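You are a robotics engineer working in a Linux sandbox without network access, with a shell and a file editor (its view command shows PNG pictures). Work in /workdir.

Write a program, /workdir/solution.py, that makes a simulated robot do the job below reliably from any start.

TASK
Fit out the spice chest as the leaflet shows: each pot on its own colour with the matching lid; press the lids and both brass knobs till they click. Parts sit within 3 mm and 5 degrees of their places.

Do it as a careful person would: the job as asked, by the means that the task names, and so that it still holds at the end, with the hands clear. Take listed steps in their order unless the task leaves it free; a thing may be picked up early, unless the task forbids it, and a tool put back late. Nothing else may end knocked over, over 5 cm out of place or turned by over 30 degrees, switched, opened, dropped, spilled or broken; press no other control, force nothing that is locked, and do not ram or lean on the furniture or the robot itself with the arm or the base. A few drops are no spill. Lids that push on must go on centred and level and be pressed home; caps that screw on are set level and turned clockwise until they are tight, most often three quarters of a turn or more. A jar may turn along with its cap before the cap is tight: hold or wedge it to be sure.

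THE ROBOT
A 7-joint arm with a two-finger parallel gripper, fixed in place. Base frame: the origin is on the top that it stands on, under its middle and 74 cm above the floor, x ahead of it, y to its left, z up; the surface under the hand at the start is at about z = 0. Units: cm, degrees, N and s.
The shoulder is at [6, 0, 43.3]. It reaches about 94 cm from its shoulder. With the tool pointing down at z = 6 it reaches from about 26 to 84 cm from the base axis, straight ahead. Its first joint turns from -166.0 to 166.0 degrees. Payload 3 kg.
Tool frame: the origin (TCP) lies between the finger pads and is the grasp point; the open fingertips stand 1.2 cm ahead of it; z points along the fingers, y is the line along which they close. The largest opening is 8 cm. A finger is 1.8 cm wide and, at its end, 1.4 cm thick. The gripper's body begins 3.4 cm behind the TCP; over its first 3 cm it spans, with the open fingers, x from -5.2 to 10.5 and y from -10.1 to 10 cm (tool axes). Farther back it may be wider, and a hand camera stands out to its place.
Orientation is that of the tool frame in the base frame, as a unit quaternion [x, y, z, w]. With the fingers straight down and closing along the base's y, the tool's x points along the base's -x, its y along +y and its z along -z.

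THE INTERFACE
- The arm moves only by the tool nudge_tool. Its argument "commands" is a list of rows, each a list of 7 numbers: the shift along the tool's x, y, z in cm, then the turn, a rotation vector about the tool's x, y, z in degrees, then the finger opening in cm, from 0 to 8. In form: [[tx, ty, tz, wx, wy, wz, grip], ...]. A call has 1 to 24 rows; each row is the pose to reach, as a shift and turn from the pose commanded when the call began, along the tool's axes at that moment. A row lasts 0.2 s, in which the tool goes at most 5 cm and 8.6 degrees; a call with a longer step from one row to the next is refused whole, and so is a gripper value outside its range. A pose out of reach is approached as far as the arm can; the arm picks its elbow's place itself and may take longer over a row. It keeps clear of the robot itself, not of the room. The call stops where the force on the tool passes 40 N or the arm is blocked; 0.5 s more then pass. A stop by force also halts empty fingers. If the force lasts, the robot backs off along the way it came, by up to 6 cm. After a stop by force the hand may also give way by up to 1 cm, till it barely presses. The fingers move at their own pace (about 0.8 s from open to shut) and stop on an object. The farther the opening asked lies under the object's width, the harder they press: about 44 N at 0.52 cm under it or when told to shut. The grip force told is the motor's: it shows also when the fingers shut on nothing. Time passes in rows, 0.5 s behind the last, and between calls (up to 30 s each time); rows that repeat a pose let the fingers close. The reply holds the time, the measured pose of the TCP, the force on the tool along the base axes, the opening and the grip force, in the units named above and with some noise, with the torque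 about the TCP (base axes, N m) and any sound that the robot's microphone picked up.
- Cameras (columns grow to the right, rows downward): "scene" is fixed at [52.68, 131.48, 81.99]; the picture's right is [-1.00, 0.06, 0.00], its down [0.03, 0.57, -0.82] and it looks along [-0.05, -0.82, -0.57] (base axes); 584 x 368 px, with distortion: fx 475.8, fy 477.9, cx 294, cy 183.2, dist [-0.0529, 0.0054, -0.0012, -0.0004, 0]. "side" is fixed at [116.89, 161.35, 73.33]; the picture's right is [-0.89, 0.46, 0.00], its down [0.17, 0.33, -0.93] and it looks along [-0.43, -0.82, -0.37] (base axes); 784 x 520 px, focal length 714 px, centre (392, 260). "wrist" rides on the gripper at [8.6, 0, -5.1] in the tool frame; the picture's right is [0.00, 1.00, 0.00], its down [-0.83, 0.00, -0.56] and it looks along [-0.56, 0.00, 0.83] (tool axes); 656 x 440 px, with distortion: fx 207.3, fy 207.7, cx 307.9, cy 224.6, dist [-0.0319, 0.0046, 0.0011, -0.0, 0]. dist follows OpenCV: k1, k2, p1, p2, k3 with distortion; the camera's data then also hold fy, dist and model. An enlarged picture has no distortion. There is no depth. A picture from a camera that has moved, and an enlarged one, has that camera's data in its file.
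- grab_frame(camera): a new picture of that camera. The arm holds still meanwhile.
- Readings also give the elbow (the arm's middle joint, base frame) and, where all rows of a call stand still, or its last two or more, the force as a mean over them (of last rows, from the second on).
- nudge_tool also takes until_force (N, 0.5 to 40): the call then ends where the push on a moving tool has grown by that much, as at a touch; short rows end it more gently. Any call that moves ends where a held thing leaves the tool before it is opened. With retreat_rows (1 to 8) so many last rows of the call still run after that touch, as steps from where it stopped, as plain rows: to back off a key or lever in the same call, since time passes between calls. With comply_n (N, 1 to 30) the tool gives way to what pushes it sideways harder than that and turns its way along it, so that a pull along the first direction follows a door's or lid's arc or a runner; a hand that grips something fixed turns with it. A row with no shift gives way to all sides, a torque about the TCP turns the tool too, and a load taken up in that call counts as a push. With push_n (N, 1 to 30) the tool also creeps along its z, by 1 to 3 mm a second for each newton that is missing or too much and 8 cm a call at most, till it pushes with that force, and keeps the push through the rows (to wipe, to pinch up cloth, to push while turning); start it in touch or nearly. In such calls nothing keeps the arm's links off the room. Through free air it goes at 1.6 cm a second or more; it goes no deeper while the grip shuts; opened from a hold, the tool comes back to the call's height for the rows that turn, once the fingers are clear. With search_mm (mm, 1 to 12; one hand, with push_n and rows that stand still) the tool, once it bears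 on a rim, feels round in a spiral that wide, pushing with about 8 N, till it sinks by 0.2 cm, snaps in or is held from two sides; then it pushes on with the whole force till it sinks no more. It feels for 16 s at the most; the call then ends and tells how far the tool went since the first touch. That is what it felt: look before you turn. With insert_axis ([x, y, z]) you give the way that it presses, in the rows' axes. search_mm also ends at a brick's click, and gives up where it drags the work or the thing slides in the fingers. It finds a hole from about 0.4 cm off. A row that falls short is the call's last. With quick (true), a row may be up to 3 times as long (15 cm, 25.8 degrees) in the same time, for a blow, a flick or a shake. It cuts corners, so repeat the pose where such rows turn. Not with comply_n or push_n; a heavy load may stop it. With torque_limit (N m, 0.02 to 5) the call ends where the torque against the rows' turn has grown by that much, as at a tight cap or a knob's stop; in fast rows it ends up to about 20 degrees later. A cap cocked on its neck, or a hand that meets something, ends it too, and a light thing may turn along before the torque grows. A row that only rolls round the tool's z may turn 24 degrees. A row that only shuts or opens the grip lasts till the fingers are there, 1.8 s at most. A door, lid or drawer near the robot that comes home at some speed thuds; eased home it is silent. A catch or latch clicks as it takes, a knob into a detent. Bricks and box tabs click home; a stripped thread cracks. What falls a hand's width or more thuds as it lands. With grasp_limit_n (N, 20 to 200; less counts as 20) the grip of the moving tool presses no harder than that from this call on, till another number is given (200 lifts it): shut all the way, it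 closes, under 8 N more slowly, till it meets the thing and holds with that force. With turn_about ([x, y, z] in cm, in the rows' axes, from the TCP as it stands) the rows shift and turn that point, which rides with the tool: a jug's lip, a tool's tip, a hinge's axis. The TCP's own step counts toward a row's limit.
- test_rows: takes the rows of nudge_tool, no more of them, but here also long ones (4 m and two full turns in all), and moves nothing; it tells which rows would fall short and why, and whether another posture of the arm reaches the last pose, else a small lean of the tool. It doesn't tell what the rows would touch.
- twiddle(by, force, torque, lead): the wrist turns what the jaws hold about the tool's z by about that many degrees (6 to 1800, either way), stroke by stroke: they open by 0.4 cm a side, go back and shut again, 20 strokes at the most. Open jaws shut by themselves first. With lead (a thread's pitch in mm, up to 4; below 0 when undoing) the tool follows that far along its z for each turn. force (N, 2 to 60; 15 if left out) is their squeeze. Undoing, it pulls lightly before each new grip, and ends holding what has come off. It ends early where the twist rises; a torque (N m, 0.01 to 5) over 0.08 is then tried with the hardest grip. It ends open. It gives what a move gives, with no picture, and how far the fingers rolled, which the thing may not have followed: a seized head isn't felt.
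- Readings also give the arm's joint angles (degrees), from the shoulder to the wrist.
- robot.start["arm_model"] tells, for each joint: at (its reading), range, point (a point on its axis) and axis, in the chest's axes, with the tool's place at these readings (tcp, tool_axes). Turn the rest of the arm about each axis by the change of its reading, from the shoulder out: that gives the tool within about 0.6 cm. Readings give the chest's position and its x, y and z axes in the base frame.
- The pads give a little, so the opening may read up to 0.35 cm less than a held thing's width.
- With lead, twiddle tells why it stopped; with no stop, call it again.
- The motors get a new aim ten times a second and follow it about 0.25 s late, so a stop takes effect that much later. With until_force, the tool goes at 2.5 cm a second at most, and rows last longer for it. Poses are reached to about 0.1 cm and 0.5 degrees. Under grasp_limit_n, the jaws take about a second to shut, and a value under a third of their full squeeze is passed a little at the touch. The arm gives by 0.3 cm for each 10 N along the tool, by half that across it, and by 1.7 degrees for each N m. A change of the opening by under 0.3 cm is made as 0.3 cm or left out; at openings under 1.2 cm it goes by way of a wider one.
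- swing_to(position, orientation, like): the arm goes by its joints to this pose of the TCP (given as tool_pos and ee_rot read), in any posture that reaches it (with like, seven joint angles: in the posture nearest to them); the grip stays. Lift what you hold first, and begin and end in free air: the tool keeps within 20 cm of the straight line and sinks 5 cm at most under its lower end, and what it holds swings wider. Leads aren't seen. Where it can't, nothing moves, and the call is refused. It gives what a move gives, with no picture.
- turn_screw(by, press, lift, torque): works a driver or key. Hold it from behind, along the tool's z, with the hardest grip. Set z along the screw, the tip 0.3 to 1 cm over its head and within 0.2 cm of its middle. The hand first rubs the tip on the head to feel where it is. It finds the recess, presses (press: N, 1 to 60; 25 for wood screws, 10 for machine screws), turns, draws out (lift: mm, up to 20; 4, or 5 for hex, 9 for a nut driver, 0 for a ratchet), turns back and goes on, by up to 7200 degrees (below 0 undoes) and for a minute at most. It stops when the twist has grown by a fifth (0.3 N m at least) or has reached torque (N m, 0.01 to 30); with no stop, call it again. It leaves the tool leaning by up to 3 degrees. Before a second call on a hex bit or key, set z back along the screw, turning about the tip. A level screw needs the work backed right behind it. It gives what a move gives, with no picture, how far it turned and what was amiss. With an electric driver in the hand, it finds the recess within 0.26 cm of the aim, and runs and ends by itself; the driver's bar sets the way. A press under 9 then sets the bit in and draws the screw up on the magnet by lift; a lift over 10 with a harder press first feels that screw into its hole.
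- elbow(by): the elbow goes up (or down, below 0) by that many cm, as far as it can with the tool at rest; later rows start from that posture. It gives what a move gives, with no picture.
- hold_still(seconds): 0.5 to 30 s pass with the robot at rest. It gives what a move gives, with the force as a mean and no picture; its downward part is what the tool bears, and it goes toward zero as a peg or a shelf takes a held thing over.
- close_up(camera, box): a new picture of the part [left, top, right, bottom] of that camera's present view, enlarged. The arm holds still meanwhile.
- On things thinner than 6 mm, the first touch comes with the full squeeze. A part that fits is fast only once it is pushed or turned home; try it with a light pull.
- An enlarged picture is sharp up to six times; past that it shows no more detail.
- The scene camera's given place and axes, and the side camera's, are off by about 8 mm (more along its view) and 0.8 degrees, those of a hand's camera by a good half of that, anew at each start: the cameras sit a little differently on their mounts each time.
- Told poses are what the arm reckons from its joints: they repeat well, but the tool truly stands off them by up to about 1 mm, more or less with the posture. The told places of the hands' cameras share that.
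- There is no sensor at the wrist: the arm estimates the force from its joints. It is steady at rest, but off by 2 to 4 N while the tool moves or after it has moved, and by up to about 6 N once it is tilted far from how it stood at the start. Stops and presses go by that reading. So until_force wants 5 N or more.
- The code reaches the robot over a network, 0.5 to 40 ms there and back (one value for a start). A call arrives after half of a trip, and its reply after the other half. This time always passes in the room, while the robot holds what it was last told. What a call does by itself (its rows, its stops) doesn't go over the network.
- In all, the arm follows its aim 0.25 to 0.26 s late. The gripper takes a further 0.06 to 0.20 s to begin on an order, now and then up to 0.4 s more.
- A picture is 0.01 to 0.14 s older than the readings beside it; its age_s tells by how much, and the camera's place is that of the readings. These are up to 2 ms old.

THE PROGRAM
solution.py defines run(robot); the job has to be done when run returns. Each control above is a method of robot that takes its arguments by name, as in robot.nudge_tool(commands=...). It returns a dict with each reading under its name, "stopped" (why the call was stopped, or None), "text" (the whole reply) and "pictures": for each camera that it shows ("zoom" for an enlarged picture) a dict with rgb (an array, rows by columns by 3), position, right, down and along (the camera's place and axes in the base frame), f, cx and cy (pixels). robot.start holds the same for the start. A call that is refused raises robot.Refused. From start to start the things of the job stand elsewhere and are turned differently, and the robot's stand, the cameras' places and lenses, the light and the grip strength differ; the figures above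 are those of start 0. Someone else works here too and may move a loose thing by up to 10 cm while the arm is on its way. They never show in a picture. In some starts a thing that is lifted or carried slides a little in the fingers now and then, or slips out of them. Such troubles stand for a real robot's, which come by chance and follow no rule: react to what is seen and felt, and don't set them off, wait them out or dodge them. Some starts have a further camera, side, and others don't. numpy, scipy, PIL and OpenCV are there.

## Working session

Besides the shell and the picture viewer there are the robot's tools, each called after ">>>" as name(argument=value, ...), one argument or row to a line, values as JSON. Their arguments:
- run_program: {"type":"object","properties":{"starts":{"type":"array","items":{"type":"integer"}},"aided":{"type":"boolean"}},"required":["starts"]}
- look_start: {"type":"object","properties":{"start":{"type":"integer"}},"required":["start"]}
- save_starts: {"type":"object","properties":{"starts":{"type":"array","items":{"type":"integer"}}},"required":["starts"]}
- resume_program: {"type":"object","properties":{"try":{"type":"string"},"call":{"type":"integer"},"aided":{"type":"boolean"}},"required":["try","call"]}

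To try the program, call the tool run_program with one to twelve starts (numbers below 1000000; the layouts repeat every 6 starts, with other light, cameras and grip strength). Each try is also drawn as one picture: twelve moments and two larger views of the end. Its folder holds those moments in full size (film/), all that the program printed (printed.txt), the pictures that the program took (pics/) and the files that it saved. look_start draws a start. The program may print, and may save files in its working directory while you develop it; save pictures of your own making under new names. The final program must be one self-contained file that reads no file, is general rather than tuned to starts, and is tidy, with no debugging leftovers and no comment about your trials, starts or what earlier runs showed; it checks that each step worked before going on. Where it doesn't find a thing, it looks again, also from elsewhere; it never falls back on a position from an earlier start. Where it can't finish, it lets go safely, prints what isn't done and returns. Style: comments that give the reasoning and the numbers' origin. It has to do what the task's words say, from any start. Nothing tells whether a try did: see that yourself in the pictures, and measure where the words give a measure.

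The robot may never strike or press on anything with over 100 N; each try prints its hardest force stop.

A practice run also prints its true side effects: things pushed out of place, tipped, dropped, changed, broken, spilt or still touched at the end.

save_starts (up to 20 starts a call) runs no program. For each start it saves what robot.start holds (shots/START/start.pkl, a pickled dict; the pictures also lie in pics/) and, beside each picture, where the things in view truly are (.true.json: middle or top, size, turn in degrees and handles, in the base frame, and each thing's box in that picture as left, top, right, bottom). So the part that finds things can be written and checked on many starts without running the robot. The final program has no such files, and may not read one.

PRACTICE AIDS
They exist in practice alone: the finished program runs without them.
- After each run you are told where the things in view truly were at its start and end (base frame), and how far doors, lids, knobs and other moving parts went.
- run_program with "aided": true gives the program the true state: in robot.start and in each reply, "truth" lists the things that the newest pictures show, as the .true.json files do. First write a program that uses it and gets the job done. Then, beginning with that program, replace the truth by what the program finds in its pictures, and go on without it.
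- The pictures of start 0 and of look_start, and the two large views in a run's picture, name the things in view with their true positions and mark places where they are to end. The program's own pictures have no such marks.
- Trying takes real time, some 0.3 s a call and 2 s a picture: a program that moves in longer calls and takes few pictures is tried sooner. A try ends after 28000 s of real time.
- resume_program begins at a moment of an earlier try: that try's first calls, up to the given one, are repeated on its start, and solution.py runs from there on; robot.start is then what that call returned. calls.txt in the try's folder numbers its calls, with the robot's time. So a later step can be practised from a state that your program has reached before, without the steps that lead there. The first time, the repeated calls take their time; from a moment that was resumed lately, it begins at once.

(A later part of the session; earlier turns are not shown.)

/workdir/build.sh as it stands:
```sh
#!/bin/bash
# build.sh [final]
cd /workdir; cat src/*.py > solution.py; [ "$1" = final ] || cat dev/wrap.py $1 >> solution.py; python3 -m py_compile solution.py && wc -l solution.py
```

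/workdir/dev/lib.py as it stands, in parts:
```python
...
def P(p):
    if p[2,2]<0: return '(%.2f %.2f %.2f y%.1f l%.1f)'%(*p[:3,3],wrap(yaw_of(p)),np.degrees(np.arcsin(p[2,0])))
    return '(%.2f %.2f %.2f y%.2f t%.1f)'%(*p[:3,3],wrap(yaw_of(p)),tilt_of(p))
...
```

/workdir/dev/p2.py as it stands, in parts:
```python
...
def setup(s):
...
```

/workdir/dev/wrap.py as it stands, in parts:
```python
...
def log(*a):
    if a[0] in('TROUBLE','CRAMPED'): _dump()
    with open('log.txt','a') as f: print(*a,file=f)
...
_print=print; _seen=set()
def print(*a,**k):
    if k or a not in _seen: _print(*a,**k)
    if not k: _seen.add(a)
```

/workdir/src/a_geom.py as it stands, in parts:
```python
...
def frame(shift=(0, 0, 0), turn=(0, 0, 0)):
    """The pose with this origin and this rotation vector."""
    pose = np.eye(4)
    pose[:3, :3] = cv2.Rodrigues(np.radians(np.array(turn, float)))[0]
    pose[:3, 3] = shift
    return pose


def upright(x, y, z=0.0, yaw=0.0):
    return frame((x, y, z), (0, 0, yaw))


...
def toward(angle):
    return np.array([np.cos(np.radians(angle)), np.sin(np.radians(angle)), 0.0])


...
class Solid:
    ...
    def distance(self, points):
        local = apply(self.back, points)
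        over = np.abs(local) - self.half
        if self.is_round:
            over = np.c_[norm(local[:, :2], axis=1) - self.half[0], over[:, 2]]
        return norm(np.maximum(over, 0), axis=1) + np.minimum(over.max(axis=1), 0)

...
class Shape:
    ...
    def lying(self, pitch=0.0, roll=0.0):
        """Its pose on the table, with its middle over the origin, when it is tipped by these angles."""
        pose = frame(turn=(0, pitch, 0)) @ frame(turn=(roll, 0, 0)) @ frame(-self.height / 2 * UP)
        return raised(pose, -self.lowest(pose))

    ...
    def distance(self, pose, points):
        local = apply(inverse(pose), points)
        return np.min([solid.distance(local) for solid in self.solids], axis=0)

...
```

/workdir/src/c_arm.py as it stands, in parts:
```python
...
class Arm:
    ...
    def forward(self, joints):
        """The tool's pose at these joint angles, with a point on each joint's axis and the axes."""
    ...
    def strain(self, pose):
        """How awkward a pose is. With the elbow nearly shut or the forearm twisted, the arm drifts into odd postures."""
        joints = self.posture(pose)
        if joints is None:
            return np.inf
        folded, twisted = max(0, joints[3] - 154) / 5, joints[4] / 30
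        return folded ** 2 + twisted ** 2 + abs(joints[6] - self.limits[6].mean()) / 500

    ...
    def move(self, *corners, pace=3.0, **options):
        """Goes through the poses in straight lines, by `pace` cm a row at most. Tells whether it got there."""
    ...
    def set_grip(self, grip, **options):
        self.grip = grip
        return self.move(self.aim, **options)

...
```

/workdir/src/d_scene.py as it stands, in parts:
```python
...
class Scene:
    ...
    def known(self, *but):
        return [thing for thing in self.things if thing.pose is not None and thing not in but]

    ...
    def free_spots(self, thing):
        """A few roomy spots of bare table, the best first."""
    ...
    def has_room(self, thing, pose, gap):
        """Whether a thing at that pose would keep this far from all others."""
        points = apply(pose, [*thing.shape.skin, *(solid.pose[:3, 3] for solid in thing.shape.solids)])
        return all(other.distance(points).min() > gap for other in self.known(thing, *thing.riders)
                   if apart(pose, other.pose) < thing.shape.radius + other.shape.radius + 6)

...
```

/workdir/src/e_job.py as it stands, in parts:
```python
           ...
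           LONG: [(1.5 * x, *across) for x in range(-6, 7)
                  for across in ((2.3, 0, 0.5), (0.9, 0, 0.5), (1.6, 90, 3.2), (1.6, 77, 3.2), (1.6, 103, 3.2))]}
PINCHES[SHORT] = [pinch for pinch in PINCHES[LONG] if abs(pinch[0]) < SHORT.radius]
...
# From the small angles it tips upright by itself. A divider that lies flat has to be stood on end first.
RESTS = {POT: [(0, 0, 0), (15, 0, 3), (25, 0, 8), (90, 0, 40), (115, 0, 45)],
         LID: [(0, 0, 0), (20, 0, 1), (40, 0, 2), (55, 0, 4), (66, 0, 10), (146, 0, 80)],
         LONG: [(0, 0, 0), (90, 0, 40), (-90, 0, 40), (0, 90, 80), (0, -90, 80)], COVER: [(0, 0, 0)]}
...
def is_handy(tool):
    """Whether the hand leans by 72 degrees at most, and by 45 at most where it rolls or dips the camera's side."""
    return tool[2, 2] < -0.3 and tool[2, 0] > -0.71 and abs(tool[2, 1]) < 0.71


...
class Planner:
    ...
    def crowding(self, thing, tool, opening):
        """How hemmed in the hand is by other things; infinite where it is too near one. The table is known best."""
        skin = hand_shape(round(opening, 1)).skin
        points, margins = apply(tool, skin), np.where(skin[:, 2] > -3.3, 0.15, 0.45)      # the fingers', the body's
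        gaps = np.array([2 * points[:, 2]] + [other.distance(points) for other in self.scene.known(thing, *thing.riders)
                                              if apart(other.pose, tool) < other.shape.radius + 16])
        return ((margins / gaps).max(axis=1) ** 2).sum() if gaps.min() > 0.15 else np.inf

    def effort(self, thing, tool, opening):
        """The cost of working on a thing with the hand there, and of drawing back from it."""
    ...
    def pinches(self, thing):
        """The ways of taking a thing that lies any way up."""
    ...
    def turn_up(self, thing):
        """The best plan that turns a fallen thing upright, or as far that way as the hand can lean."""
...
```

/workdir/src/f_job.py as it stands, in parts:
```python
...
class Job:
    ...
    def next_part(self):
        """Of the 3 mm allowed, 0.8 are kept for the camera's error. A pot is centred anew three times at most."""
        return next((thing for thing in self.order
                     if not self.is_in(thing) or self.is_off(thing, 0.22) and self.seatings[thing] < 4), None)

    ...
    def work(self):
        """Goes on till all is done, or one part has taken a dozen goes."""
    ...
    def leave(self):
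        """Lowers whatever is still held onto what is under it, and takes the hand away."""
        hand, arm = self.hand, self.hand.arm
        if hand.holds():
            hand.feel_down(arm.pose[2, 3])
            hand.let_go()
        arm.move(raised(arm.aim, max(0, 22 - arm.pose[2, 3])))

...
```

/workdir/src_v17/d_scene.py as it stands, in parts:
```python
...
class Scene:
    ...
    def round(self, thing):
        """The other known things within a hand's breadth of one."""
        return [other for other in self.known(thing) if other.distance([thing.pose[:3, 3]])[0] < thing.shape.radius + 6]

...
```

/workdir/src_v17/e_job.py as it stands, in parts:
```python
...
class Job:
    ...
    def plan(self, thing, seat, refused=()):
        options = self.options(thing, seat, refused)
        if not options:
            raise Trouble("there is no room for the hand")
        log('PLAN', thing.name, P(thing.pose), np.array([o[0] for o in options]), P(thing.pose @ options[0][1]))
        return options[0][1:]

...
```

```bash
cd /workdir; cat dev/m2.py; echo ------; cat dev/lib.py; echo ------; cat dev/p2.py dev/p3.py dev/p4.py dev/p5.py; cat ev; cat fn.sh; ls runs
```

```text
from lib import *
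from p2 import setup
ims=[]
for s,v,sh,xy,gone in ((0,244,SHORT,(37,0),3),(0,90,LONG,(38,29),1),(1,88,SHORT,(21,-35),2),(2,49,LONG,(50,14),1),(4,40,LONG,(50,12),1),(3,60,LONG,(40,35),1),(3,185,SHORT,(38,-9),-2),(5,50,LONG,(38,-32),1),(2,538,SHORT,(42,22),3)):
    job,S=setup(s); R=Run('024_start%d'%s)
    D=[S.dividers[0]]+sorted(S.dividers[1:],key=lambda t:-np.sign(gone)*apart(t.pose,S.dividers[0].pose))
    for t in D[:abs(gone)]: t.pose=None
    V=R.view(v); S.camera.look=lambda p=None:R.view(v); S.arm.pose=V.hand.pose
    t=time.time(); f=S.search_fallen(sh,np.array([*xy,0.])); print(s,v,'%.0fs'%(time.time()-t))
    ims.append(cv2.resize(draw(V,[(sh,f.pose,'%.2f'%f.score,())] if f.pose is not None else []),(410,275),interpolation=cv2.INTER_AREA))
cv2.imwrite('../pics/a.png',np.vstack([np.hstack(ims[i:i+3]) for i in (0,3,6)])[...,::-1])
------
import pickle,time,json,sys,glob
exec(''.join(open(f).read() for f in sorted(glob.glob('/workdir/src/*.py'))))
from mlib import save
np.set_printoptions(precision=2,suppress=True,linewidth=200)
def P(p):
    if p[2,2]<0: return '(%.2f %.2f %.2f y%.1f l%.1f)'%(*p[:3,3],wrap(yaw_of(p)),np.degrees(np.arcsin(p[2,0])))
    return '(%.2f %.2f %.2f y%.2f t%.1f)'%(*p[:3,3],wrap(yaw_of(p)),tilt_of(p))
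def Q(s,p):
    if p is None: return 'None'
    a=p[:3,0] if s.period else p[:3,2]
    return '(%.1f %.1f %.1f h%.0f e%.0f t%.0f)'%(*s.middle(p),heading(a),np.degrees(np.arcsin(np.clip(a[2],-1,1))),tilt_of(p))
def log(*a): print(*a)
View.n=0
class Run:
    def __init__(s,d):
        s.d=sorted(glob.glob(f'/workdir/runs/*_start{d}'))[-1] if '_' not in str(d) else '/workdir/runs/'+d
        s.c={}; s.F=[] if '/019_' in s.d else pickle.load(open(s.d+'/fits.pkl','rb'))
    def view(s,n):
        k=n//20*20
        if k not in s.c: s.c[k]=pickle.load(open(s.d+'/views%03d.pkl'%k,'rb'))
        p=s.c[k][n-k]; return View(dict(p,rgb=cv2.imdecode(p['png'],1)),p['camera'],Thing(hand_shape(round(p['opening'],1)),p['tool']))
    def args(s,f): return dict(f[3],others=[Thing(globals()[a],b) for a,b in f[3]['others']])
def draw(v,items,txt='',gain=1.3):
    im=np.clip(v.rgb*gain,0,255).astype(np.uint8)
    for sh,p,t,oth in items:
        e=sh.outline(p,v.eye); e=e[v.shows(e[:,:3],oth)]
        for u in v.project(e[:,:3]): cv2.circle(im,(int(round(u[0])),int(round(u[1]))),0 if v.dist.any() else 1,(0,255,255),-1)
        cv2.putText(im,t,tuple(int(a) for a in v.project(p[:3,3])),0,.5,(255,0,255))
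    cv2.putText(im,txt,(4,16),0,.6,(255,255,0),2)
    return im
------
import lib
from lib import *
def setup(s):
    class Rb: start=pickle.load(open(f'../shots/{s}/start.pkl','rb')); Refused=KeyError
    job=Job(Rb); S=job.scene
    T={(t['name'],str(t['centre'])):t for c in glob.glob(f'../shots/{s}/pics/*.true.json') for t in json.load(open(c))['things']}.values()
    sh=iter(S.dividers[1:])
    for t in T:
        n=t['name']; yaw=[v for k,v in t.items() if 'yaw' in k or 'turn' in k][0]
        th=S.base if 'base' in n else S.cover if 'cover' in n else S.dividers[0] if 'long' in n else next(sh) if 'short' in n else (S.lids if 'lid' in n else S.pots)[n.split()[0]]
        th.pose=upright(*t['centre'][:2],.5*('divider' in n),yaw)
    S.lift(S.dividers[0]); S.woods=[(.72,0)]
    S.table=cv2.convexHull(np.vstack([(0,0,0)]+[t.skin for t in S.known(S.stand)])[:,:2].astype(np.float32))
    return job,S
if __name__=='__main__':
  job,S=setup(4)
  for th,lies in ((S.dividers[0],[(0,90),(0,60),(0,180)]),(S.dividers[1],[(0,90),(0,-90)]),(S.pots['red'],[(90,0),(180,0)]),(S.lids['red'],[(180,0),(146,0)]),(S.knobs[0],[(90,0),(180,0)])):
    old=th.pose
    for a in lies:
        th.pose=upright(56,-8,0,np.random.uniform(0,360))@th.shape.lying(*a); out=[]
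        for k in range(4):
            t=time.time(); p=job.planner.turn_up(th)
            if p.seat is None: out.append('NONE'); break
            out.append('c%.1f l%.0f>l%.0f t%.0f x%.1f %.0fs'%(p.cost,*(np.degrees(np.arcsin(q[2,0])) for q in (th.pose@p.grasp,p.seat@p.grasp)),tilt_of(p.seat),p.seat[2,0],time.time()-t)); th.pose=p.seat
            if tilt_of(p.seat)<70: break
        print(th.name,a,out)
    th.pose=old
from lib import *
from p2 import setup
job,S=setup(1)
S.lids['yellow'].pose=upright(6,-22); S.knobs[0].pose=upright(-2.9,-21.8); S.knobs[1].pose=upright(-6.2,-27.4)
S.dividers[0].pose=S.base.pose@upright(0,0,2); S.dividers[1].pose=S.base.pose@upright(3.25,0,2,90)
R=Run('023_start25'); th=S.dividers[2]; th.pose=[f for f in R.F if f[0]==111 and f[5]=='fit_fallen'][1][4][0]; print(P(th.pose),th.middle)
pl=job.planner
for t in pl.pinches(th):
    g=th.pose@t.grasp; l=np.degrees(np.arcsin(g[2,0]))
    if abs(l+18)<1 or abs(l-18)<1: print(t.grasp[:3,3],P(g),'c%.1f'%t.cost,'crowd %.1f %.1f strain %.1f'%(pl.crowding(th,g,t.opening),pl.crowding(th,g@BACK,t.opening),S.arm.strain(g)))
p=pl.turn_up(th); print(p.cost,P(th.pose@p.grasp),P(p.seat),P(p.seat@p.grasp))
from lib import *
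from p2 import setup
job,S=setup(3)
for t in [*S.pots.values(),*S.lids.values(),*S.dividers]: t.pose=None
S.cover.pose=S.base.pose@upright(0,0,4.2)
R=Run('024_start3'); th=S.knobs[1]; th.pose=[f for f in R.F if f[0]==627 and f[5]=='fit_fallen'][1][4][0]; print(P(th.pose),th.middle)
pl=job.planner; T=list(pl.pinches(th)); print(len(T))
p=pl.turn_up(th); print(p.cost,p.seat is not None and (P(th.pose@p.grasp),P(p.seat),P(p.seat@p.grasp)))
from lib import *
from p2 import setup
for s,v,i in ((0,247,2),(3,188,1)):
    job,S=setup(s); R=Run('024_start%d'%s); S.dividers[0].pose=None
    th=min(S.dividers[1:],key=lambda t:t.pose[1,3])
    if s==0: [t for t in S.dividers[1:] if t is not th][0].pose=None
    print([(P(f[4][0]),f[5]) for f in R.F if f[0]==v])
    th.pose=[f for f in R.F if f[0]==v and f[5]=='fit_fallen'][0][4][0]; print(P(th.pose),th.middle)
    pl=job.planner; T=list(pl.pinches(th)); print(len(T),sorted(round(pl.effort(th,th.pose@t.grasp,t.opening),1) for t in T)[:10],[P(p) for p in S.free_spots(th)])
    p=pl.turn_up(th); print(p.cost,p.seat is not None and (P(th.pose@p.grasp),P(p.seat),P(p.seat@p.grasp)))
#!/bin/bash
# ev RUNDIR pattern : compressed event list
grep -n "^DROP\|^TROUBLE\|^RESULT\|^SEATED\|^Trace" runs/$1/log.txt | grep "$2" | sed -E 's/^([0-9]+):TROUBLE ([^(]*) \(.*/\1 T \2/; s/^([0-9]+):SEATED ([^[]*).*/\1 OK \2/; s/^([0-9]+):/\1 /; s/ divider//; s/there is //; s/things aren.t as they were last seen/changed/; s/it slipped out of the fingers/slipped/; s/the arm was stopped on its way/stopped/; s/([0-9]\.[0-9])[0-9]/\1/g' | uniq -c -f1 | sed -E 's/^ *1 //; s/^ *([0-9]+) ([0-9]+ T)/x\1 \2/'
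f () 
{ 
    sed -n "$2p" runs/024_start$1/log.txt | grep -v "inspect BASE\|locate BASE\|way [0-9]\|test every\|^   turned" | sed -E 's/ F \[.*\] op/ op/; s/ t [0-9.]+ / /; s/\{.until_force.: ([0-9]+)[.0]*\}/u\1/; s/([0-9]\.[0-9])[0-9]([ )])/\1\2/g; s/ +/ /g' | cut -c1-${3:-130}
}
002_start5
003_start5
004_start1
004_start14
004_start4
004_start5
004_start6
004_start9
005_start5
006_start1
006_start14
006_start9
007_start14
008_start14
009_start14
010_start14
011_start1
011_start14
012_start1
012_start14
013_start14
014_start14
015_start14
015_start4
016_start1
016_start14
016_start4
017_start0
017_start10
017_start11
017_start12
017_start13
017_start15
017_start16
017_start17
017_start2
017_start3
017_start5
017_start7
018_x16
019_start0
019_start11
019_start12
019_start16
020_start0
020_start11
020_start16
020_start19
020_start20
020_start21
021_start0
021_start1
021_start4
021_start5
022_start2
022_start3
022_start7
023_start22
023_start23
023_start24
023_start25
023_start26
023_start27
024_start0
024_start1
024_start2
024_start3
024_start4
024_start5
```

```bash
cd /workdir/dev; (timeout 500 python3 p2.py 2>&1 | tail -15) & (timeout 500 python3 p3.py 2>&1 | tail -1; timeout 200 python3 p4.py 2>&1 | tail -3; timeout 200 python3 p5.py 2>&1 | tail -8 | cut -c1-260); wait
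```

```text
64.17101813934569 (14.71 -28.20 1.58 y-8.6 l-18.0) (41.40 0.15 6.60 y90.00 t90.0) (42.73 -1.45 12.69 y0.0 l72.0)
(23.60 14.17 0.85 y-107.9 l-90.0) [23.33 13.33  0.85]
96
48.034700067436404 ('(23.47 13.29 1.65 y-17.9 l30.0)', '(59.10 -0.84 0.85 y-90.00 t90.0)', '(59.25 -1.71 1.65 y0.0 l30.0)')
[('(35.53 1.01 1.26 y-131.6 l0.1)', 'fit_fallen'), ('(35.41 1.00 0.25 y156.1 l0.0)', 'fit_fallen'), ('(37.82 -1.00 0.22 y-130.63 t71.9)', 'fit_fallen'), ('(37.89 -1.06 0.25 y21.0 l0.0)', 'fit_fallen')]
(35.53 1.01 1.26 y-131.6 l0.1) [36.67  0.01  0.75]
289 [np.float64(2.4), np.float64(2.7), np.float64(3.0), np.float64(3.0), np.float64(3.1), np.float64(3.1), np.float64(3.1), np.float64(3.1), np.float64(3.2), np.float64(3.3)] ['(37.60 36.89 0.00 y0.00 t0.0)', '(42.60 42.08 0.00 y0.00 t0.0)', '(31.60 -15.07 0.0
50.89030602601238 ('(37.82 1.29 1.98 y48.8 l47.6)', '(38.99 36.09 6.60 y-30.00 t90.0)', '(38.50 37.71 8.33 y-133.0 l-42.0)')
[('(38.60 -9.22 1.51 y36.80 t86.5)', 'fit_fallen'), ('(38.50 -9.49 0.75 y-140.5 l0.0)', 'fit_fallen'), ('(40.97 -11.36 1.71 y34.5 l1.0)', 'fit_fallen'), ('(41.05 -11.37 0.75 y66.3 l-0.0)', 'fit_fallen')]
(38.60 -9.22 1.51 y36.80 t86.5) [ 39.78 -10.29   1.6 ]
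852 [inf, inf, inf, inf, inf, inf, inf, inf, inf, inf] ['(34.10 31.19 0.00 y0.00 t0.0)', '(48.10 -3.45 0.00 y0.00 t0.0)', '(53.10 -8.64 0.00 y0.00 t0.0)', '(41.10 32.92 0.00 y0.00 t0.0)', '(46.10 3.48 0.00 y0.00 t0.0)']
inf False
long divider (0, 90) ['c45.3 l-18>l72 t90 x1.0 3s', 'c8.1 l72>l-18 t0 x0.0 3s']
long divider (0, 60) ['NONE']
long divider (0, 180) ['c44.7 l-18>l72 t90 x1.0 11s', 'c8.1 l72>l-18 t0 x0.0 3s']
first short divider (0, 90) ['c53.8 l-18>l72 t90 x1.0 4s', 'c4.5 l60>l-30 t0 x0.0 3s']
first short divider (0, -90) ['c42.6 l48>l-42 t90 x1.0 3s', 'c8.1 l66>l-24 t0 x0.0 3s']
red pot (90, 0) ['c4.7 l-30>l60 t0 x0.0 4s']
red pot (180, 0) ['c51.1 l54>l-10 t115 x-0.9 11s', 'c8.8 l61>l-39 t15 x-0.3 3s']
red lid (180, 0) ['c85.3 l48>l25 t146 x-0.6 7s', 'c17.7 l44>l-36 t66 x-0.9 5s']
red lid (146, 0) ['c90.6 l-4>l-4 t146 x-0.6 4s', 'c19.6 l44>l-36 t66 x-0.9 4s']
first knob (90, 0) ['c45.1 l-0>l-0 t90 x-1.0 4s', 'c13.0 l42>l-33 t15 x-0.3 5s']
first knob (180, 0) ['NONE']
```

```bash
cd /workdir/dev; cat > p6.py <<'E'
from lib import *
from p2 import setup
job,S=setup(4); pl=job.planner
print([(t.name,np.round(t.distance([(56,-8,0.5)])[0],1)) for t in S.known() if t.distance([(56,-8,0.5)])[0]<15])
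print([P(p) for p in S.free_spots(S.knobs[0])])
for th,a in ((S.knobs[0],(180,0)),(S.knobs[0],(90,0)),(S.dividers[0],(0,60))):
  for yaw in (0,100,200):
    old=th.pose
    th.pose=upright(56,-8,0,yaw)@th.shape.lying(*a); T=list(pl.pinches(th))
    e=[pl.effort(th,th.pose@t.grasp,t.opening) for t in T]
    p=pl.turn_up(th)
    print(th.name,a,yaw,len(T),np.isfinite(e).sum(),[sum(is_handy(th.shape.lying(*r[:2])@t.grasp) for t in T) for r in RESTS[th.shape]],p.cost)
    th.pose=old
E
timeout 500 python3 p6.py
```

```text
[('cover', np.float64(7.3)), ('long divider', np.float64(5.7)), ('first short divider', np.float64(13.8)), ('second short divider', np.float64(10.8)), ('', np.float64(10.1)), ('', np.float64(13.8)), ('', np.float64(11.4))]
['(43.80 35.89 0.00 y0.00 t0.0)', '(49.80 -2.22 0.00 y0.00 t0.0)', '(25.80 22.03 0.00 y0.00 t0.0)', '(41.80 28.96 0.00 y0.00 t0.0)', '(56.80 -3.95 0.00 y0.00 t0.0)']
first knob (180, 0) 0 480 136 [np.int64(0), np.int64(0), np.int64(0), np.int64(72), np.int64(142)] inf
first knob (180, 0) 100 480 137 [np.int64(0), np.int64(0), np.int64(0), np.int64(72), np.int64(142)] inf
first knob (180, 0) 200 480 131 [np.int64(0), np.int64(0), np.int64(0), np.int64(72), np.int64(142)] inf
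first knob (90, 0) 0 96 23 [np.int64(10), np.int64(17), np.int64(24), np.int64(96), np.int64(85)] 46.6187883348031
first knob (90, 0) 100 96 34 [np.int64(10), np.int64(17), np.int64(24), np.int64(96), np.int64(85)] 40.79499010697925
first knob (90, 0) 200 96 43 [np.int64(10), np.int64(17), np.int64(24), np.int64(96), np.int64(85)] 17.367290340921286
long divider (0, 60) 0 0 0 [0, 0, 0, 0, 0] inf
long divider (0, 60) 100 0 0 [0, 0, 0, 0, 0] inf
long divider (0, 60) 200 0 0 [0, 0, 0, 0, 0] inf
```

```bash
cd /workdir/dev; cat ed.py; python3 - <<'E'
import re
p='/workdir/src/e_job.py'; s=open(p).read()
s=s.replace("for across in ((2.3, 0, 0.5), (0.9, 0, 0.5), (1.6, 90, 3.2), (1.6, 77, 3.2), (1.6, 103, 3.2))]}",
"for across in ((2.3, 0, 0.5), (0.9, 0, 0.5), *((1.6, 90 + 13 * k, 3.2) for k in range(-2, 3)))]}")
s=s.replace("(90, 0, 40), (115, 0, 45)],","(90, 0, 40), (115, 0, 45), (180, 0, 90)],")
s=s.replace("(66, 0, 10), (146, 0, 80)],","(66, 0, 10), (146, 0, 80), (180, 0, 120)],")
open(p,'w').write(s)
E
cat > x23.py <<'E'
def _run(robot):
    job=Job(robot); S,H,A=job.scene,job.hand,job.scene.arm
    rng=np.random.default_rng(int(time.time()*1e6)%1000000)
    todo={t:max(0,rng.uniform(-.5,1)) for t in S.dividers}
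    swing=A.swing
    def sw(pose,joints=None):
        th=H.load
        if th in todo and joints is not None:
            f=todo.pop(th); j=A.joints+f*(joints-A.joints)
            if f: swing(A.forward(j)[0],j)
            for _ in range(50):
                g=frame(A.aim[:3,3],rng.uniform(0,20)*toward(rng.uniform(0,360)))@frame(-A.aim[:3,3])@A.aim
                if job.planner.crowding(th,g,5)<.3 and A.strain(g)<3 and S.has_room(th,g@H.hold,.5): A.move(g); break
            A.set_grip(H.plan.opening); log('DROP',th.name,'f%.2f'%f,P(A.pose@H.hold),'#%d'%robot.n); A.set_grip(0)
            return False
        return swing(pose,joints)
    A.swing=sw
    nx=job.next_part
    job.next_part=lambda:(lambda t:t if t in S.dividers else None)(nx())
    try: job.work(); res='STUCK'
    except Missing as e: res='MISSING '+str(e)
    th=job.next_part()
    if th: log('RESULT',th.name,res,P(th.pose),'#%d'%robot.n)
    job.leave()
def print(*a,**k):
    if k: _print(*a,**k)
E
timeout 500 python3 p6.py | tail -9 | sed 's/np.int64//g'; cd ..; ./build.sh dev/x23.py
```

```text
def sub(p,*pairs):
    p='/workdir/'+p
    s=open(p).read()
    for a,b in zip(pairs[::2],pairs[1::2]):
        assert s.count(a)==1,(p,a,s.count(a)); s=s.replace(a,b)
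    open(p,'w').write(s)
def between(p,a,b,new):
    p='/workdir/'+p
    s=open(p).read(); i=s.index(a); j=s.index(b,i+1) if b else len(s)
    open(p,'w').write(s[:i]+new+s[j:])
first knob (180, 0) 0 480 136 [(0), (0), (0), (72), (142), (480)] 94.62678611691041
first knob (180, 0) 100 480 137 [(0), (0), (0), (72), (142), (480)] 93.78070418439472
first knob (180, 0) 200 480 131 [(0), (0), (0), (72), (142), (480)] 93.29948000709815
first knob (90, 0) 0 96 23 [(10), (17), (24), (96), (85), (10)] 46.6187883348031
first knob (90, 0) 100 96 34 [(10), (17), (24), (96), (85), (10)] 40.79499010697925
first knob (90, 0) 200 96 43 [(10), (17), (24), (96), (85), (10)] 17.367290340921286
long divider (0, 60) 0 366 66 [(0), (62), (62), (362), (0)] 53.323932762834716
long divider (0, 60) 100 366 195 [(0), (62), (62), (362), (0)] 51.44604825401307
long divider (0, 60) 200 366 120 [(0), (62), (62), (362), (0)] 50.00643909731764
1935 solution.py
```

>>> run_program(
  starts=[6,7,8,9,10,11],
  aided=true,
)

```text
start 6: the program ran to its end; ended at 584 s after 452 calls; force stops 0; side effects: none; picture: runs/025_start6/film.png
truly, at the start (base frame, cm): teak chest base middle [50.6, 21.3, 3.0], turned -138.0 degrees; long divider middle [49.4, -14.1, 2.1], turned -144.0 degrees; short divider middle [44.7, -7.6, 2.1], turned -144.0 degrees; short divider middle [47.0, -10.8, 2.1], turned -144.0 degrees; brown spice pot middle [83.3, 31.0, 2.5], turned -164.0 degrees; red spice pot middle [76.9, 23.7, 2.5], turned -171.0 degrees; yellow spice pot middle [59.3, 40.9, 2.5], turned -132.0 degrees; green spice pot middle [68.7, 30.7, 2.5], turned -132.0 degrees; black spice pot middle [67.2, 43.1, 2.5], turned -133.0 degrees; chest cover middle [63.6, 7.5,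 3.9], turned -134.0 degrees; white spice pot middle [57.6, 54.1, 2.5], turned -165.0 degrees; red pot lid middle [21.1, 0.2, 1.1], turned -111.0 degrees; brown pot lid middle [29.5, 23.9, 1.1], turned -163.0 degrees; white pot lid middle [30.0, -2.4, 1.1], turned -136.0 degrees; green pot lid middle [26.7, 6.8, 1.1], turned -140.0 degrees; black pot lid middle [37.3, 5.7, 1.1], turned -169.0 degrees
truly, at the end (base frame, cm): teak chest base middle [50.6, 21.3, 3.0], turned -138.0 degrees; long divider middle [50.6, 21.3, 3.6], turned -138.0 degrees; short divider middle [53.0, 23.5, 3.6], turned 132.0 degrees; short divider middle [48.1, 19.1, 3.6], turned -48.0 degrees; brown spice pot middle [83.3, 31.0, 2.5], turned -164.0 degrees; red spice pot middle [76.9, 23.7, 2.5], turned -171.0 degrees; yellow spice pot middle [59.3, 40.9, 2.5], turned -132.0 degrees; green spice pot middle [68.7, 30.7, 2.5], turned -132.0 degrees; black spice pot middle [67.2, 43.1, 2.5], turned -133.0 degrees; chest cover middle [63.6, 7.5, 3.9], turned -134.0 degrees; white spice pot middle [57.6, 54.1, 2.5], turned -165.0 degrees; red pot lid middle [21.1, 0.2, 1.1], turned -111.0 degrees; brown pot lid middle [29.5, 23.9, 1.1], turned -163.0 degrees; white pot lid middle [30.0, -2.4, 1.1], turned -136.0 degrees; green pot lid middle [26.7, 6.8, 1.1], turned -140.0 degrees; black pot lid middle [37.3, 5.7, 1.1], turned -169.0 degrees

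start 7: the program ran to its end; ended at 535 s after 424 calls; force stops 0; side effects: none; picture: runs/025_start7/film.png
truly, at the start (base frame, cm): teak chest base middle [40.4, -20.5, 3.0], turned -179.0 degrees; long divider middle [21.1, -41.3, 2.1], turned -178.0 degrees; short divider middle [20.7, -33.3, 2.1], turned -178.0 degrees; short divider middle [20.9, -37.3, 2.1], turned -178.0 degrees; brown spice pot middle [78.9, -31.6, 2.5], turned -164.0 degrees; red spice pot middle [69.9, -31.3, 2.5], turned -166.0 degrees; yellow spice pot middle [56.0, -3.0, 2.5], turned -161.0 degrees; green spice pot middle [60.8, -16.1, 2.5], turned 178.0 degrees; black spice pot middle [68.7, -9.9, 2.5], turned -179.0 degrees; chest cover middle [50.7, -38.2, 3.9], turned 180.0 degrees; white spice pot middle [79.6, -15.2, 2.5], turned 153.0 degrees; red pot lid middle [17.1, -6.3, 1.1], turned -171.0 degrees; brown pot lid middle [28.5, -5.9, 1.1], turned 174.0 degrees; white pot lid middle [10.6, -27.4, 1.1], turned -167.0 degrees; green pot lid middle [17.7, -14.6, 1.1], turned -143.0 degrees; black pot lid middle [20.8, -23.9, 1.1], turned -174.0 degrees
truly, at the end (base frame, cm): teak chest base middle [40.4, -20.5, 3.0], turned -179.0 degrees; long divider middle [40.4, -20.5, 3.6], turned 1.0 degrees; short divider middle [37.2, -20.6, 3.6], turned 91.0 degrees; short divider middle [43.6, -20.4, 3.6], turned -89.0 degrees; brown spice pot middle [78.9, -31.6, 2.5], turned -164.0 degrees; red spice pot middle [69.9, -31.3, 2.5], turned -166.0 degrees; yellow spice pot middle [56.0, -3.0, 2.5], turned -161.0 degrees; green spice pot middle [60.8, -16.1, 2.5], turned 178.0 degrees; black spice pot middle [68.7, -9.9, 2.5], turned -179.0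 degrees; chest cover middle [50.7, -38.2, 3.9], turned 180.0 degrees; white spice pot middle [79.6, -15.2, 2.5], turned 153.0 degrees; red pot lid middle [17.1, -6.3, 1.1], turned -171.0 degrees; brown pot lid middle [28.5, -5.9, 1.1], turned 174.0 degrees; white pot lid middle [10.6, -27.4, 1.1], turned -167.0 degrees; green pot lid middle [17.7, -14.6, 1.1], turned -143.0 degrees; black pot lid middle [20.8, -23.9, 1.1], turned -174.0 degrees

start 8: the program ran to its end; ended at 1107 s after 908 calls; force stops 1, the hardest at 57 N; side effects: none; picture: runs/025_start8/film.png
truly, at the start (base frame, cm): teak chest base middle [49.7, 20.6, 3.0], turned -141.0 degrees; long divider middle [42.4, -12.4, 2.1], turned -148.0 degrees; short divider middle [38.2, -5.6, 2.1], turned -148.0 degrees; short divider middle [40.3, -9.0, 2.1], turned -148.0 degrees; brown spice pot middle [79.6, 41.7, 2.5], turned -165.0 degrees; red spice pot middle [76.7, 25.5, 2.5], turned -120.0 degrees; yellow spice pot middle [60.1, 39.8, 2.5], turned -133.0 degrees; green spice pot middle [64.1, 33.3, 2.5], turned -148.0 degrees; black spice pot middle [53.0, 47.9, 2.5], turned -105.0 degrees; chest cover middle [64.9, 7.9, 3.9], turned -137.0 degrees; white spice pot middle [61.2, 54.8, 2.5], turned -130.0 degrees; red pot lid middle [19.4, 0.3, 1.1], turned -148.0 degrees; brown pot lid middle [31.9, 26.0, 1.1], turned -164.0 degrees; white pot lid middle [33.4, -0.2, 1.1], turned -124.0 degrees; green pot lid middle [20.1, 11.2, 1.1], turned -170.0 degrees; black pot lid middle [36.9, 6.3, 1.1], turned -131.0 degrees
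truly, at the end (base frame, cm): teak chest base middle [49.3, 21.3, 3.0], turned -142.0 degrees; long divider middle [49.3, 21.3, 3.6], turned 38.0 degrees; short divider middle [52.0, 23.1, 5.2], turned 129.0 degrees; short divider middle [46.7, 19.3, 3.6], turned 128.0 degrees; brown spice pot middle [79.6, 41.7, 2.5], turned -165.0 degrees; red spice pot middle [76.7, 25.5, 2.5], turned -120.0 degrees; yellow spice pot middle [60.1, 39.8, 2.5], turned -133.0 degrees; green spice pot middle [64.1, 33.3, 2.5], turned -148.0 degrees; black spice pot middle [53.0, 47.9, 2.5], turned -105.0 degrees; chest cover middle [65.8, 10.2, 3.9], turned -146.0 degrees; white spice pot middle [61.2, 54.8, 2.5], turned -130.0 degrees; red pot lid middle [19.4, 0.3, 1.1], turned -148.0 degrees; brown pot lid middle [31.9, 26.0, 1.1], turned -164.0 degrees; white pot lid middle [33.4, -0.2, 1.1], turned -124.0 degrees; green pot lid middle [20.1, 11.2, 1.1], turned -170.0 degrees; black pot lid middle [36.9, 6.3, 1.1], turned -131.0 degrees

start 9: the program ran to its end; ended at 1148 s after 934 calls; force stops 0; side effects: none; picture: runs/025_start9/film.png
truly, at the start (base frame, cm): teak chest base middle [48.1, 20.8, 3.0], turned -139.0 degrees; long divider middle [41.9, -13.7, 2.1], turned -136.0 degrees; short divider middle [36.3, -7.9, 2.1], turned -136.0 degrees; short divider middle [39.1, -10.8, 2.1], turned -136.0 degrees; brown spice pot middle [82.6, 31.8, 2.5], turned -140.0 degrees; red spice pot middle [70.9, 38.0, 2.5], turned -140.0 degrees; yellow spice pot middle [47.2, 38.0, 2.5], turned -134.0 degrees; green spice pot middle [61.4, 37.5, 2.5], turned -125.0 degrees; black spice pot middle [56.8, 49.2, 2.5], turned -113.0 degrees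; chest cover middle [65.3, 7.7, 3.9], turned -133.0 degrees; white spice pot middle [72.2, 54.4, 2.5], turned -159.0 degrees; red pot lid middle [20.4, -1.9, 1.1], turned -111.0 degrees; brown pot lid middle [30.8, 11.2, 1.1], turned -125.0 degrees; white pot lid middle [33.6, 0.0, 1.1], turned -136.0 degrees; green pot lid middle [27.2, 21.6, 1.1], turned -156.0 degrees; black pot lid middle [38.7, 4.4, 1.1], turned -135.0 degrees
truly, at the end (base frame, cm): teak chest base middle [48.1, 20.8, 3.0], turned -139.0 degrees; long divider middle [48.2, 20.8, 3.6], turned 41.0 degrees; short divider middle [36.2, -7.8, 2.1], turned -136.0 degrees; short divider middle [45.6, 18.8, 5.2], turned 131.0 degrees; brown spice pot middle [82.6, 31.8, 2.5], turned -140.0 degrees; red spice pot middle [70.9, 38.0, 2.5], turned -140.0 degrees; yellow spice pot middle [47.2, 38.0, 2.5], turned -134.0 degrees; green spice pot middle [61.4, 37.5, 2.5], turned -125.0 degrees; black spice pot middle [56.8, 49.2, 2.5], turned -113.0 degrees; chest cover middle [65.3, 7.7, 3.9], turned -133.0 degrees; white spice pot middle [72.2, 54.4, 2.5], turned -159.0 degrees; red pot lid middle [20.4, -1.9, 1.1], turned -111.0 degrees; brown pot lid middle [30.8, 11.2, 1.1], turned -125.0 degrees; white pot lid middle [33.6, 0.0, 1.1], turned -136.0 degrees; green pot lid middle [27.2, 21.6, 1.1], turned -156.0 degrees; black pot lid middle [38.7, 4.4, 1.1], turned -135.0 degrees

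start 10: the program ran to its end; ended at 264 s after 303 calls; force stops 0; side effects: none; picture: runs/025_start10/film.png
truly, at the start (base frame, cm): teak chest base middle [48.8, 20.3, 3.0], turned -135.0 degrees; long divider middle [42.1, -13.3, 2.1], turned -145.0 degrees; short divider middle [37.5, -6.7, 2.1], turned -145.0 degrees; short divider middle [39.8, -10.0, 2.1], turned -145.0 degrees; brown spice pot middle [77.8, 45.0, 2.5], turned -119.0 degrees; red spice pot middle [73.4, 36.2, 2.5], turned -104.0 degrees; yellow spice pot middle [53.2, 41.7, 2.5], turned -144.0 degrees; green spice pot middle [59.4, 37.9, 2.5], turned -135.0 degrees; black spice pot middle [67.0, 41.4, 2.5], turned -138.0 degrees; chest cover middle [63.3, 10.5, 3.9], turned -139.0 degrees; white spice pot middle [64.1, 50.7, 2.5], turned -134.0 degrees; red pot lid middle [18.6, 14.1, 1.1], turned -167.0 degrees; brown pot lid middle [35.6, 26.7, 1.1], turned -168.0 degrees; white pot lid middle [32.6, 0.2, 1.1], turned -131.0 degrees; green pot lid middle [24.9, 3.1, 1.1], turned -113.0 degrees; black pot lid middle [39.3, 4.2, 1.1], turned -132.0 degrees
truly, at the end (base frame, cm): teak chest base middle [48.8, 20.3, 3.0], turned -135.0 degrees; long divider middle [42.9, 4.4, 1.7], turned 162.0 degrees; short divider middle [37.5, -6.6, 2.1], turned -145.0 degrees; short divider middle [39.8, -10.0, 2.1], turned -145.0 degrees; brown spice pot middle [77.8, 45.0, 2.5], turned -119.0 degrees; red spice pot middle [73.4, 36.2, 2.5], turned -104.0 degrees; yellow spice pot middle [53.2, 41.7, 2.5], turned -144.0 degrees; green spice pot middle [59.4, 37.9, 2.5], turned -135.0 degrees; black spice pot middle [67.0, 41.4, 2.5], turned -138.0 degrees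; chest cover middle [63.3, 10.5, 3.9], turned -139.0 degrees; white spice pot middle [64.1, 50.7, 2.5], turned -134.0 degrees; red pot lid middle [18.6, 14.1, 1.1], turned -167.0 degrees; brown pot lid middle [35.6, 26.7, 1.1], turned -168.0 degrees; white pot lid middle [32.6, 0.2, 1.1], turned -131.0 degrees; green pot lid middle [24.9, 3.1, 1.1], turned -113.0 degrees; black pot lid middle [39.0, 2.9, 1.1], turned -132.0 degrees

start 11: the program ran to its end; ended at 278 s after 150 calls; force stops 0; side effects: none; picture: runs/025_start11/film.png
truly, at the start (base frame, cm): teak chest base middle [50.2, -18.6, 3.0], turned 172.0 degrees; long divider middle [21.8, -40.3, 2.1], turned -176.0 degrees; short divider middle [21.2, -32.4, 2.1], turned -176.0 degrees; short divider middle [21.5, -36.3, 2.1], turned -176.0 degrees; brown spice pot middle [82.3, -26.1, 2.5], turned 176.0 degrees; red spice pot middle [76.1, -35.4, 2.5], turned -160.0 degrees; yellow spice pot middle [69.5, -8.9, 2.5], turned -171.0 degrees; green spice pot middle [72.5, -24.1, 2.5], turned 179.0 degrees; black spice pot middle [78.5, -11.7, 2.5], turned -160.0 degrees; chest cover middle [54.4, -38.8, 3.9], turned 171.0 degrees; white spice pot middle [86.9, -5.5, 2.5], turned -176.0 degrees; red pot lid middle [23.1, -7.7, 1.1], turned -169.0 degrees; brown pot lid middle [38.4, -3.2, 1.1], turned -143.0 degrees; white pot lid middle [22.6, -25.3, 1.1], turned -164.0 degrees; green pot lid middle [22.9, -15.9, 1.1], turned 164.0 degrees; black pot lid middle [29.8, -22.9, 1.1], turned 180.0 degrees
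truly, at the end (base frame, cm): teak chest base middle [50.2, -18.6, 3.0], turned 172.0 degrees; long divider middle [42.4, -28.2, 1.6], turned 177.0 degrees; short divider middle [21.2, -32.4, 2.1], turned -175.0 degrees; short divider middle [21.5, -36.4, 2.1], turned -175.0 degrees; brown spice pot middle [82.3, -26.1, 2.5], turned 176.0 degrees; red spice pot middle [76.1, -35.4, 2.5], turned -160.0 degrees; yellow spice pot middle [69.5, -8.9, 2.5], turned -171.0 degrees; green spice pot middle [72.5, -24.1, 2.5], turned 179.0 degrees; black spice pot middle [78.5, -11.7, 2.5], turned -160.0 degrees; chest cover middle [46.3, -39.4, 3.9], turned 180.0 degrees; white spice pot middle [86.9, -5.5, 2.5], turned -176.0 degrees; red pot lid middle [23.1, -7.7, 1.1], turned -169.0 degrees; brown pot lid middle [38.4, -3.2, 1.1], turned -143.0 degrees; white pot lid middle [22.6, -25.3, 1.1], turned -164.0 degrees; green pot lid middle [22.9, -15.9, 1.1], turned 164.0 degrees; black pot lid middle [20.3, -53.3, 1.1], turned 134.0 degrees
```

```bash
cd /workdir; sed -i 's/runs\/024_start/runs\/${RUN:-025}_start/' fn.sh; for s in 6 7 8 9 10 11; do echo == $s; ./ev 025_start$s . ; tail -1 runs/025_start$s/log.txt; done
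```

```text
== 6
62 DROP long f0.5 (53.9 2.9 9.3 y38.5 t11.6) #70
64 T long stopped
89 T long no clear way
135 T long changed
188 T long the fingers can't get round it
285 OK long 
303 DROP first short f0.0 (46.5 -10.8 7.7 y36.0 t6.6) #270
305 T first short stopped
366 OK first short 
385 DROP second short f0.1 (47.9 -3.8 7.5 y48.1 t18.7) #339
387 T second short stopped
514 OK second short 
real 834 cpu 176 views 216
== 7
54 T long slipped
82 DROP long f0.0 (21.0 -41.0 9.9 y-177.3 l0.1) #87
84 T long stopped
196 OK long 
214 DROP first short f0.0 (20.9 -32.9 7.2 y2.0 t4.4) #200
216 T first short stopped
292 OK first short 
311 DROP second short f0.8 (41.5 -22.9 11.2 y80.9 t6.9) #281
313 T second short stopped
404 T second short it has slid in the fingers
477 OK second short 
real 797 cpu 137 views 204
== 8
60 DROP long f0.8 (50.4 13.9 10.3 y38.0 t0.4) #68
62 T long stopped
96 T long changed
x2 179 T long the fingers can't get round it
254 T long stopped
323 OK long 
342 DROP first short f0.4 (45.2 0.5 9.0 y70.5 t3.9) #299
344 T first short stopped
380 DROP second short f0.3 (42.9 -9.4 7.8 y21.2 t17.9) #330
382 T first short stopped
501 OK first short 
x3 651 T second short it has slid in the fingers
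1070 OK second short 
real 1533 cpu 300 views 409
== 9
61 DROP long f0.0 (41.4 -13.5 7.4 y43.4 t15.3) #69
63 T long stopped
178 OK long 
197 DROP first short f0.4 (45.9 2.0 9.7 y86.7 t17.1) #187
x2 199 T first short stopped
x2 283 T first short changed
x7 427 T first short it has slid in the fingers
1027 RESULT first short STUCK (45.6 18.8 4.1 y-48.4 t0.3) #930
real 1656 cpu 395 views 501
== 10
59 DROP long f0.4 (48.4 0.9 9.0 y39.2 t10.8) #67
x2 61 T long stopped
286 RESULT long MISSING the long divider isn't to be seen None #302
real 457 cpu 108 views 228
== 11
58 DROP long f0.6 (42.4 -28.4 9.8 y-3.8 t7.6) #66
60 T long stopped
x9 126 T long no room for the hand
192 RESULT long STUCK (49.5 -28.1 5.1 y177.2 l2.3) #149
real 481 cpu 180 views 88
```

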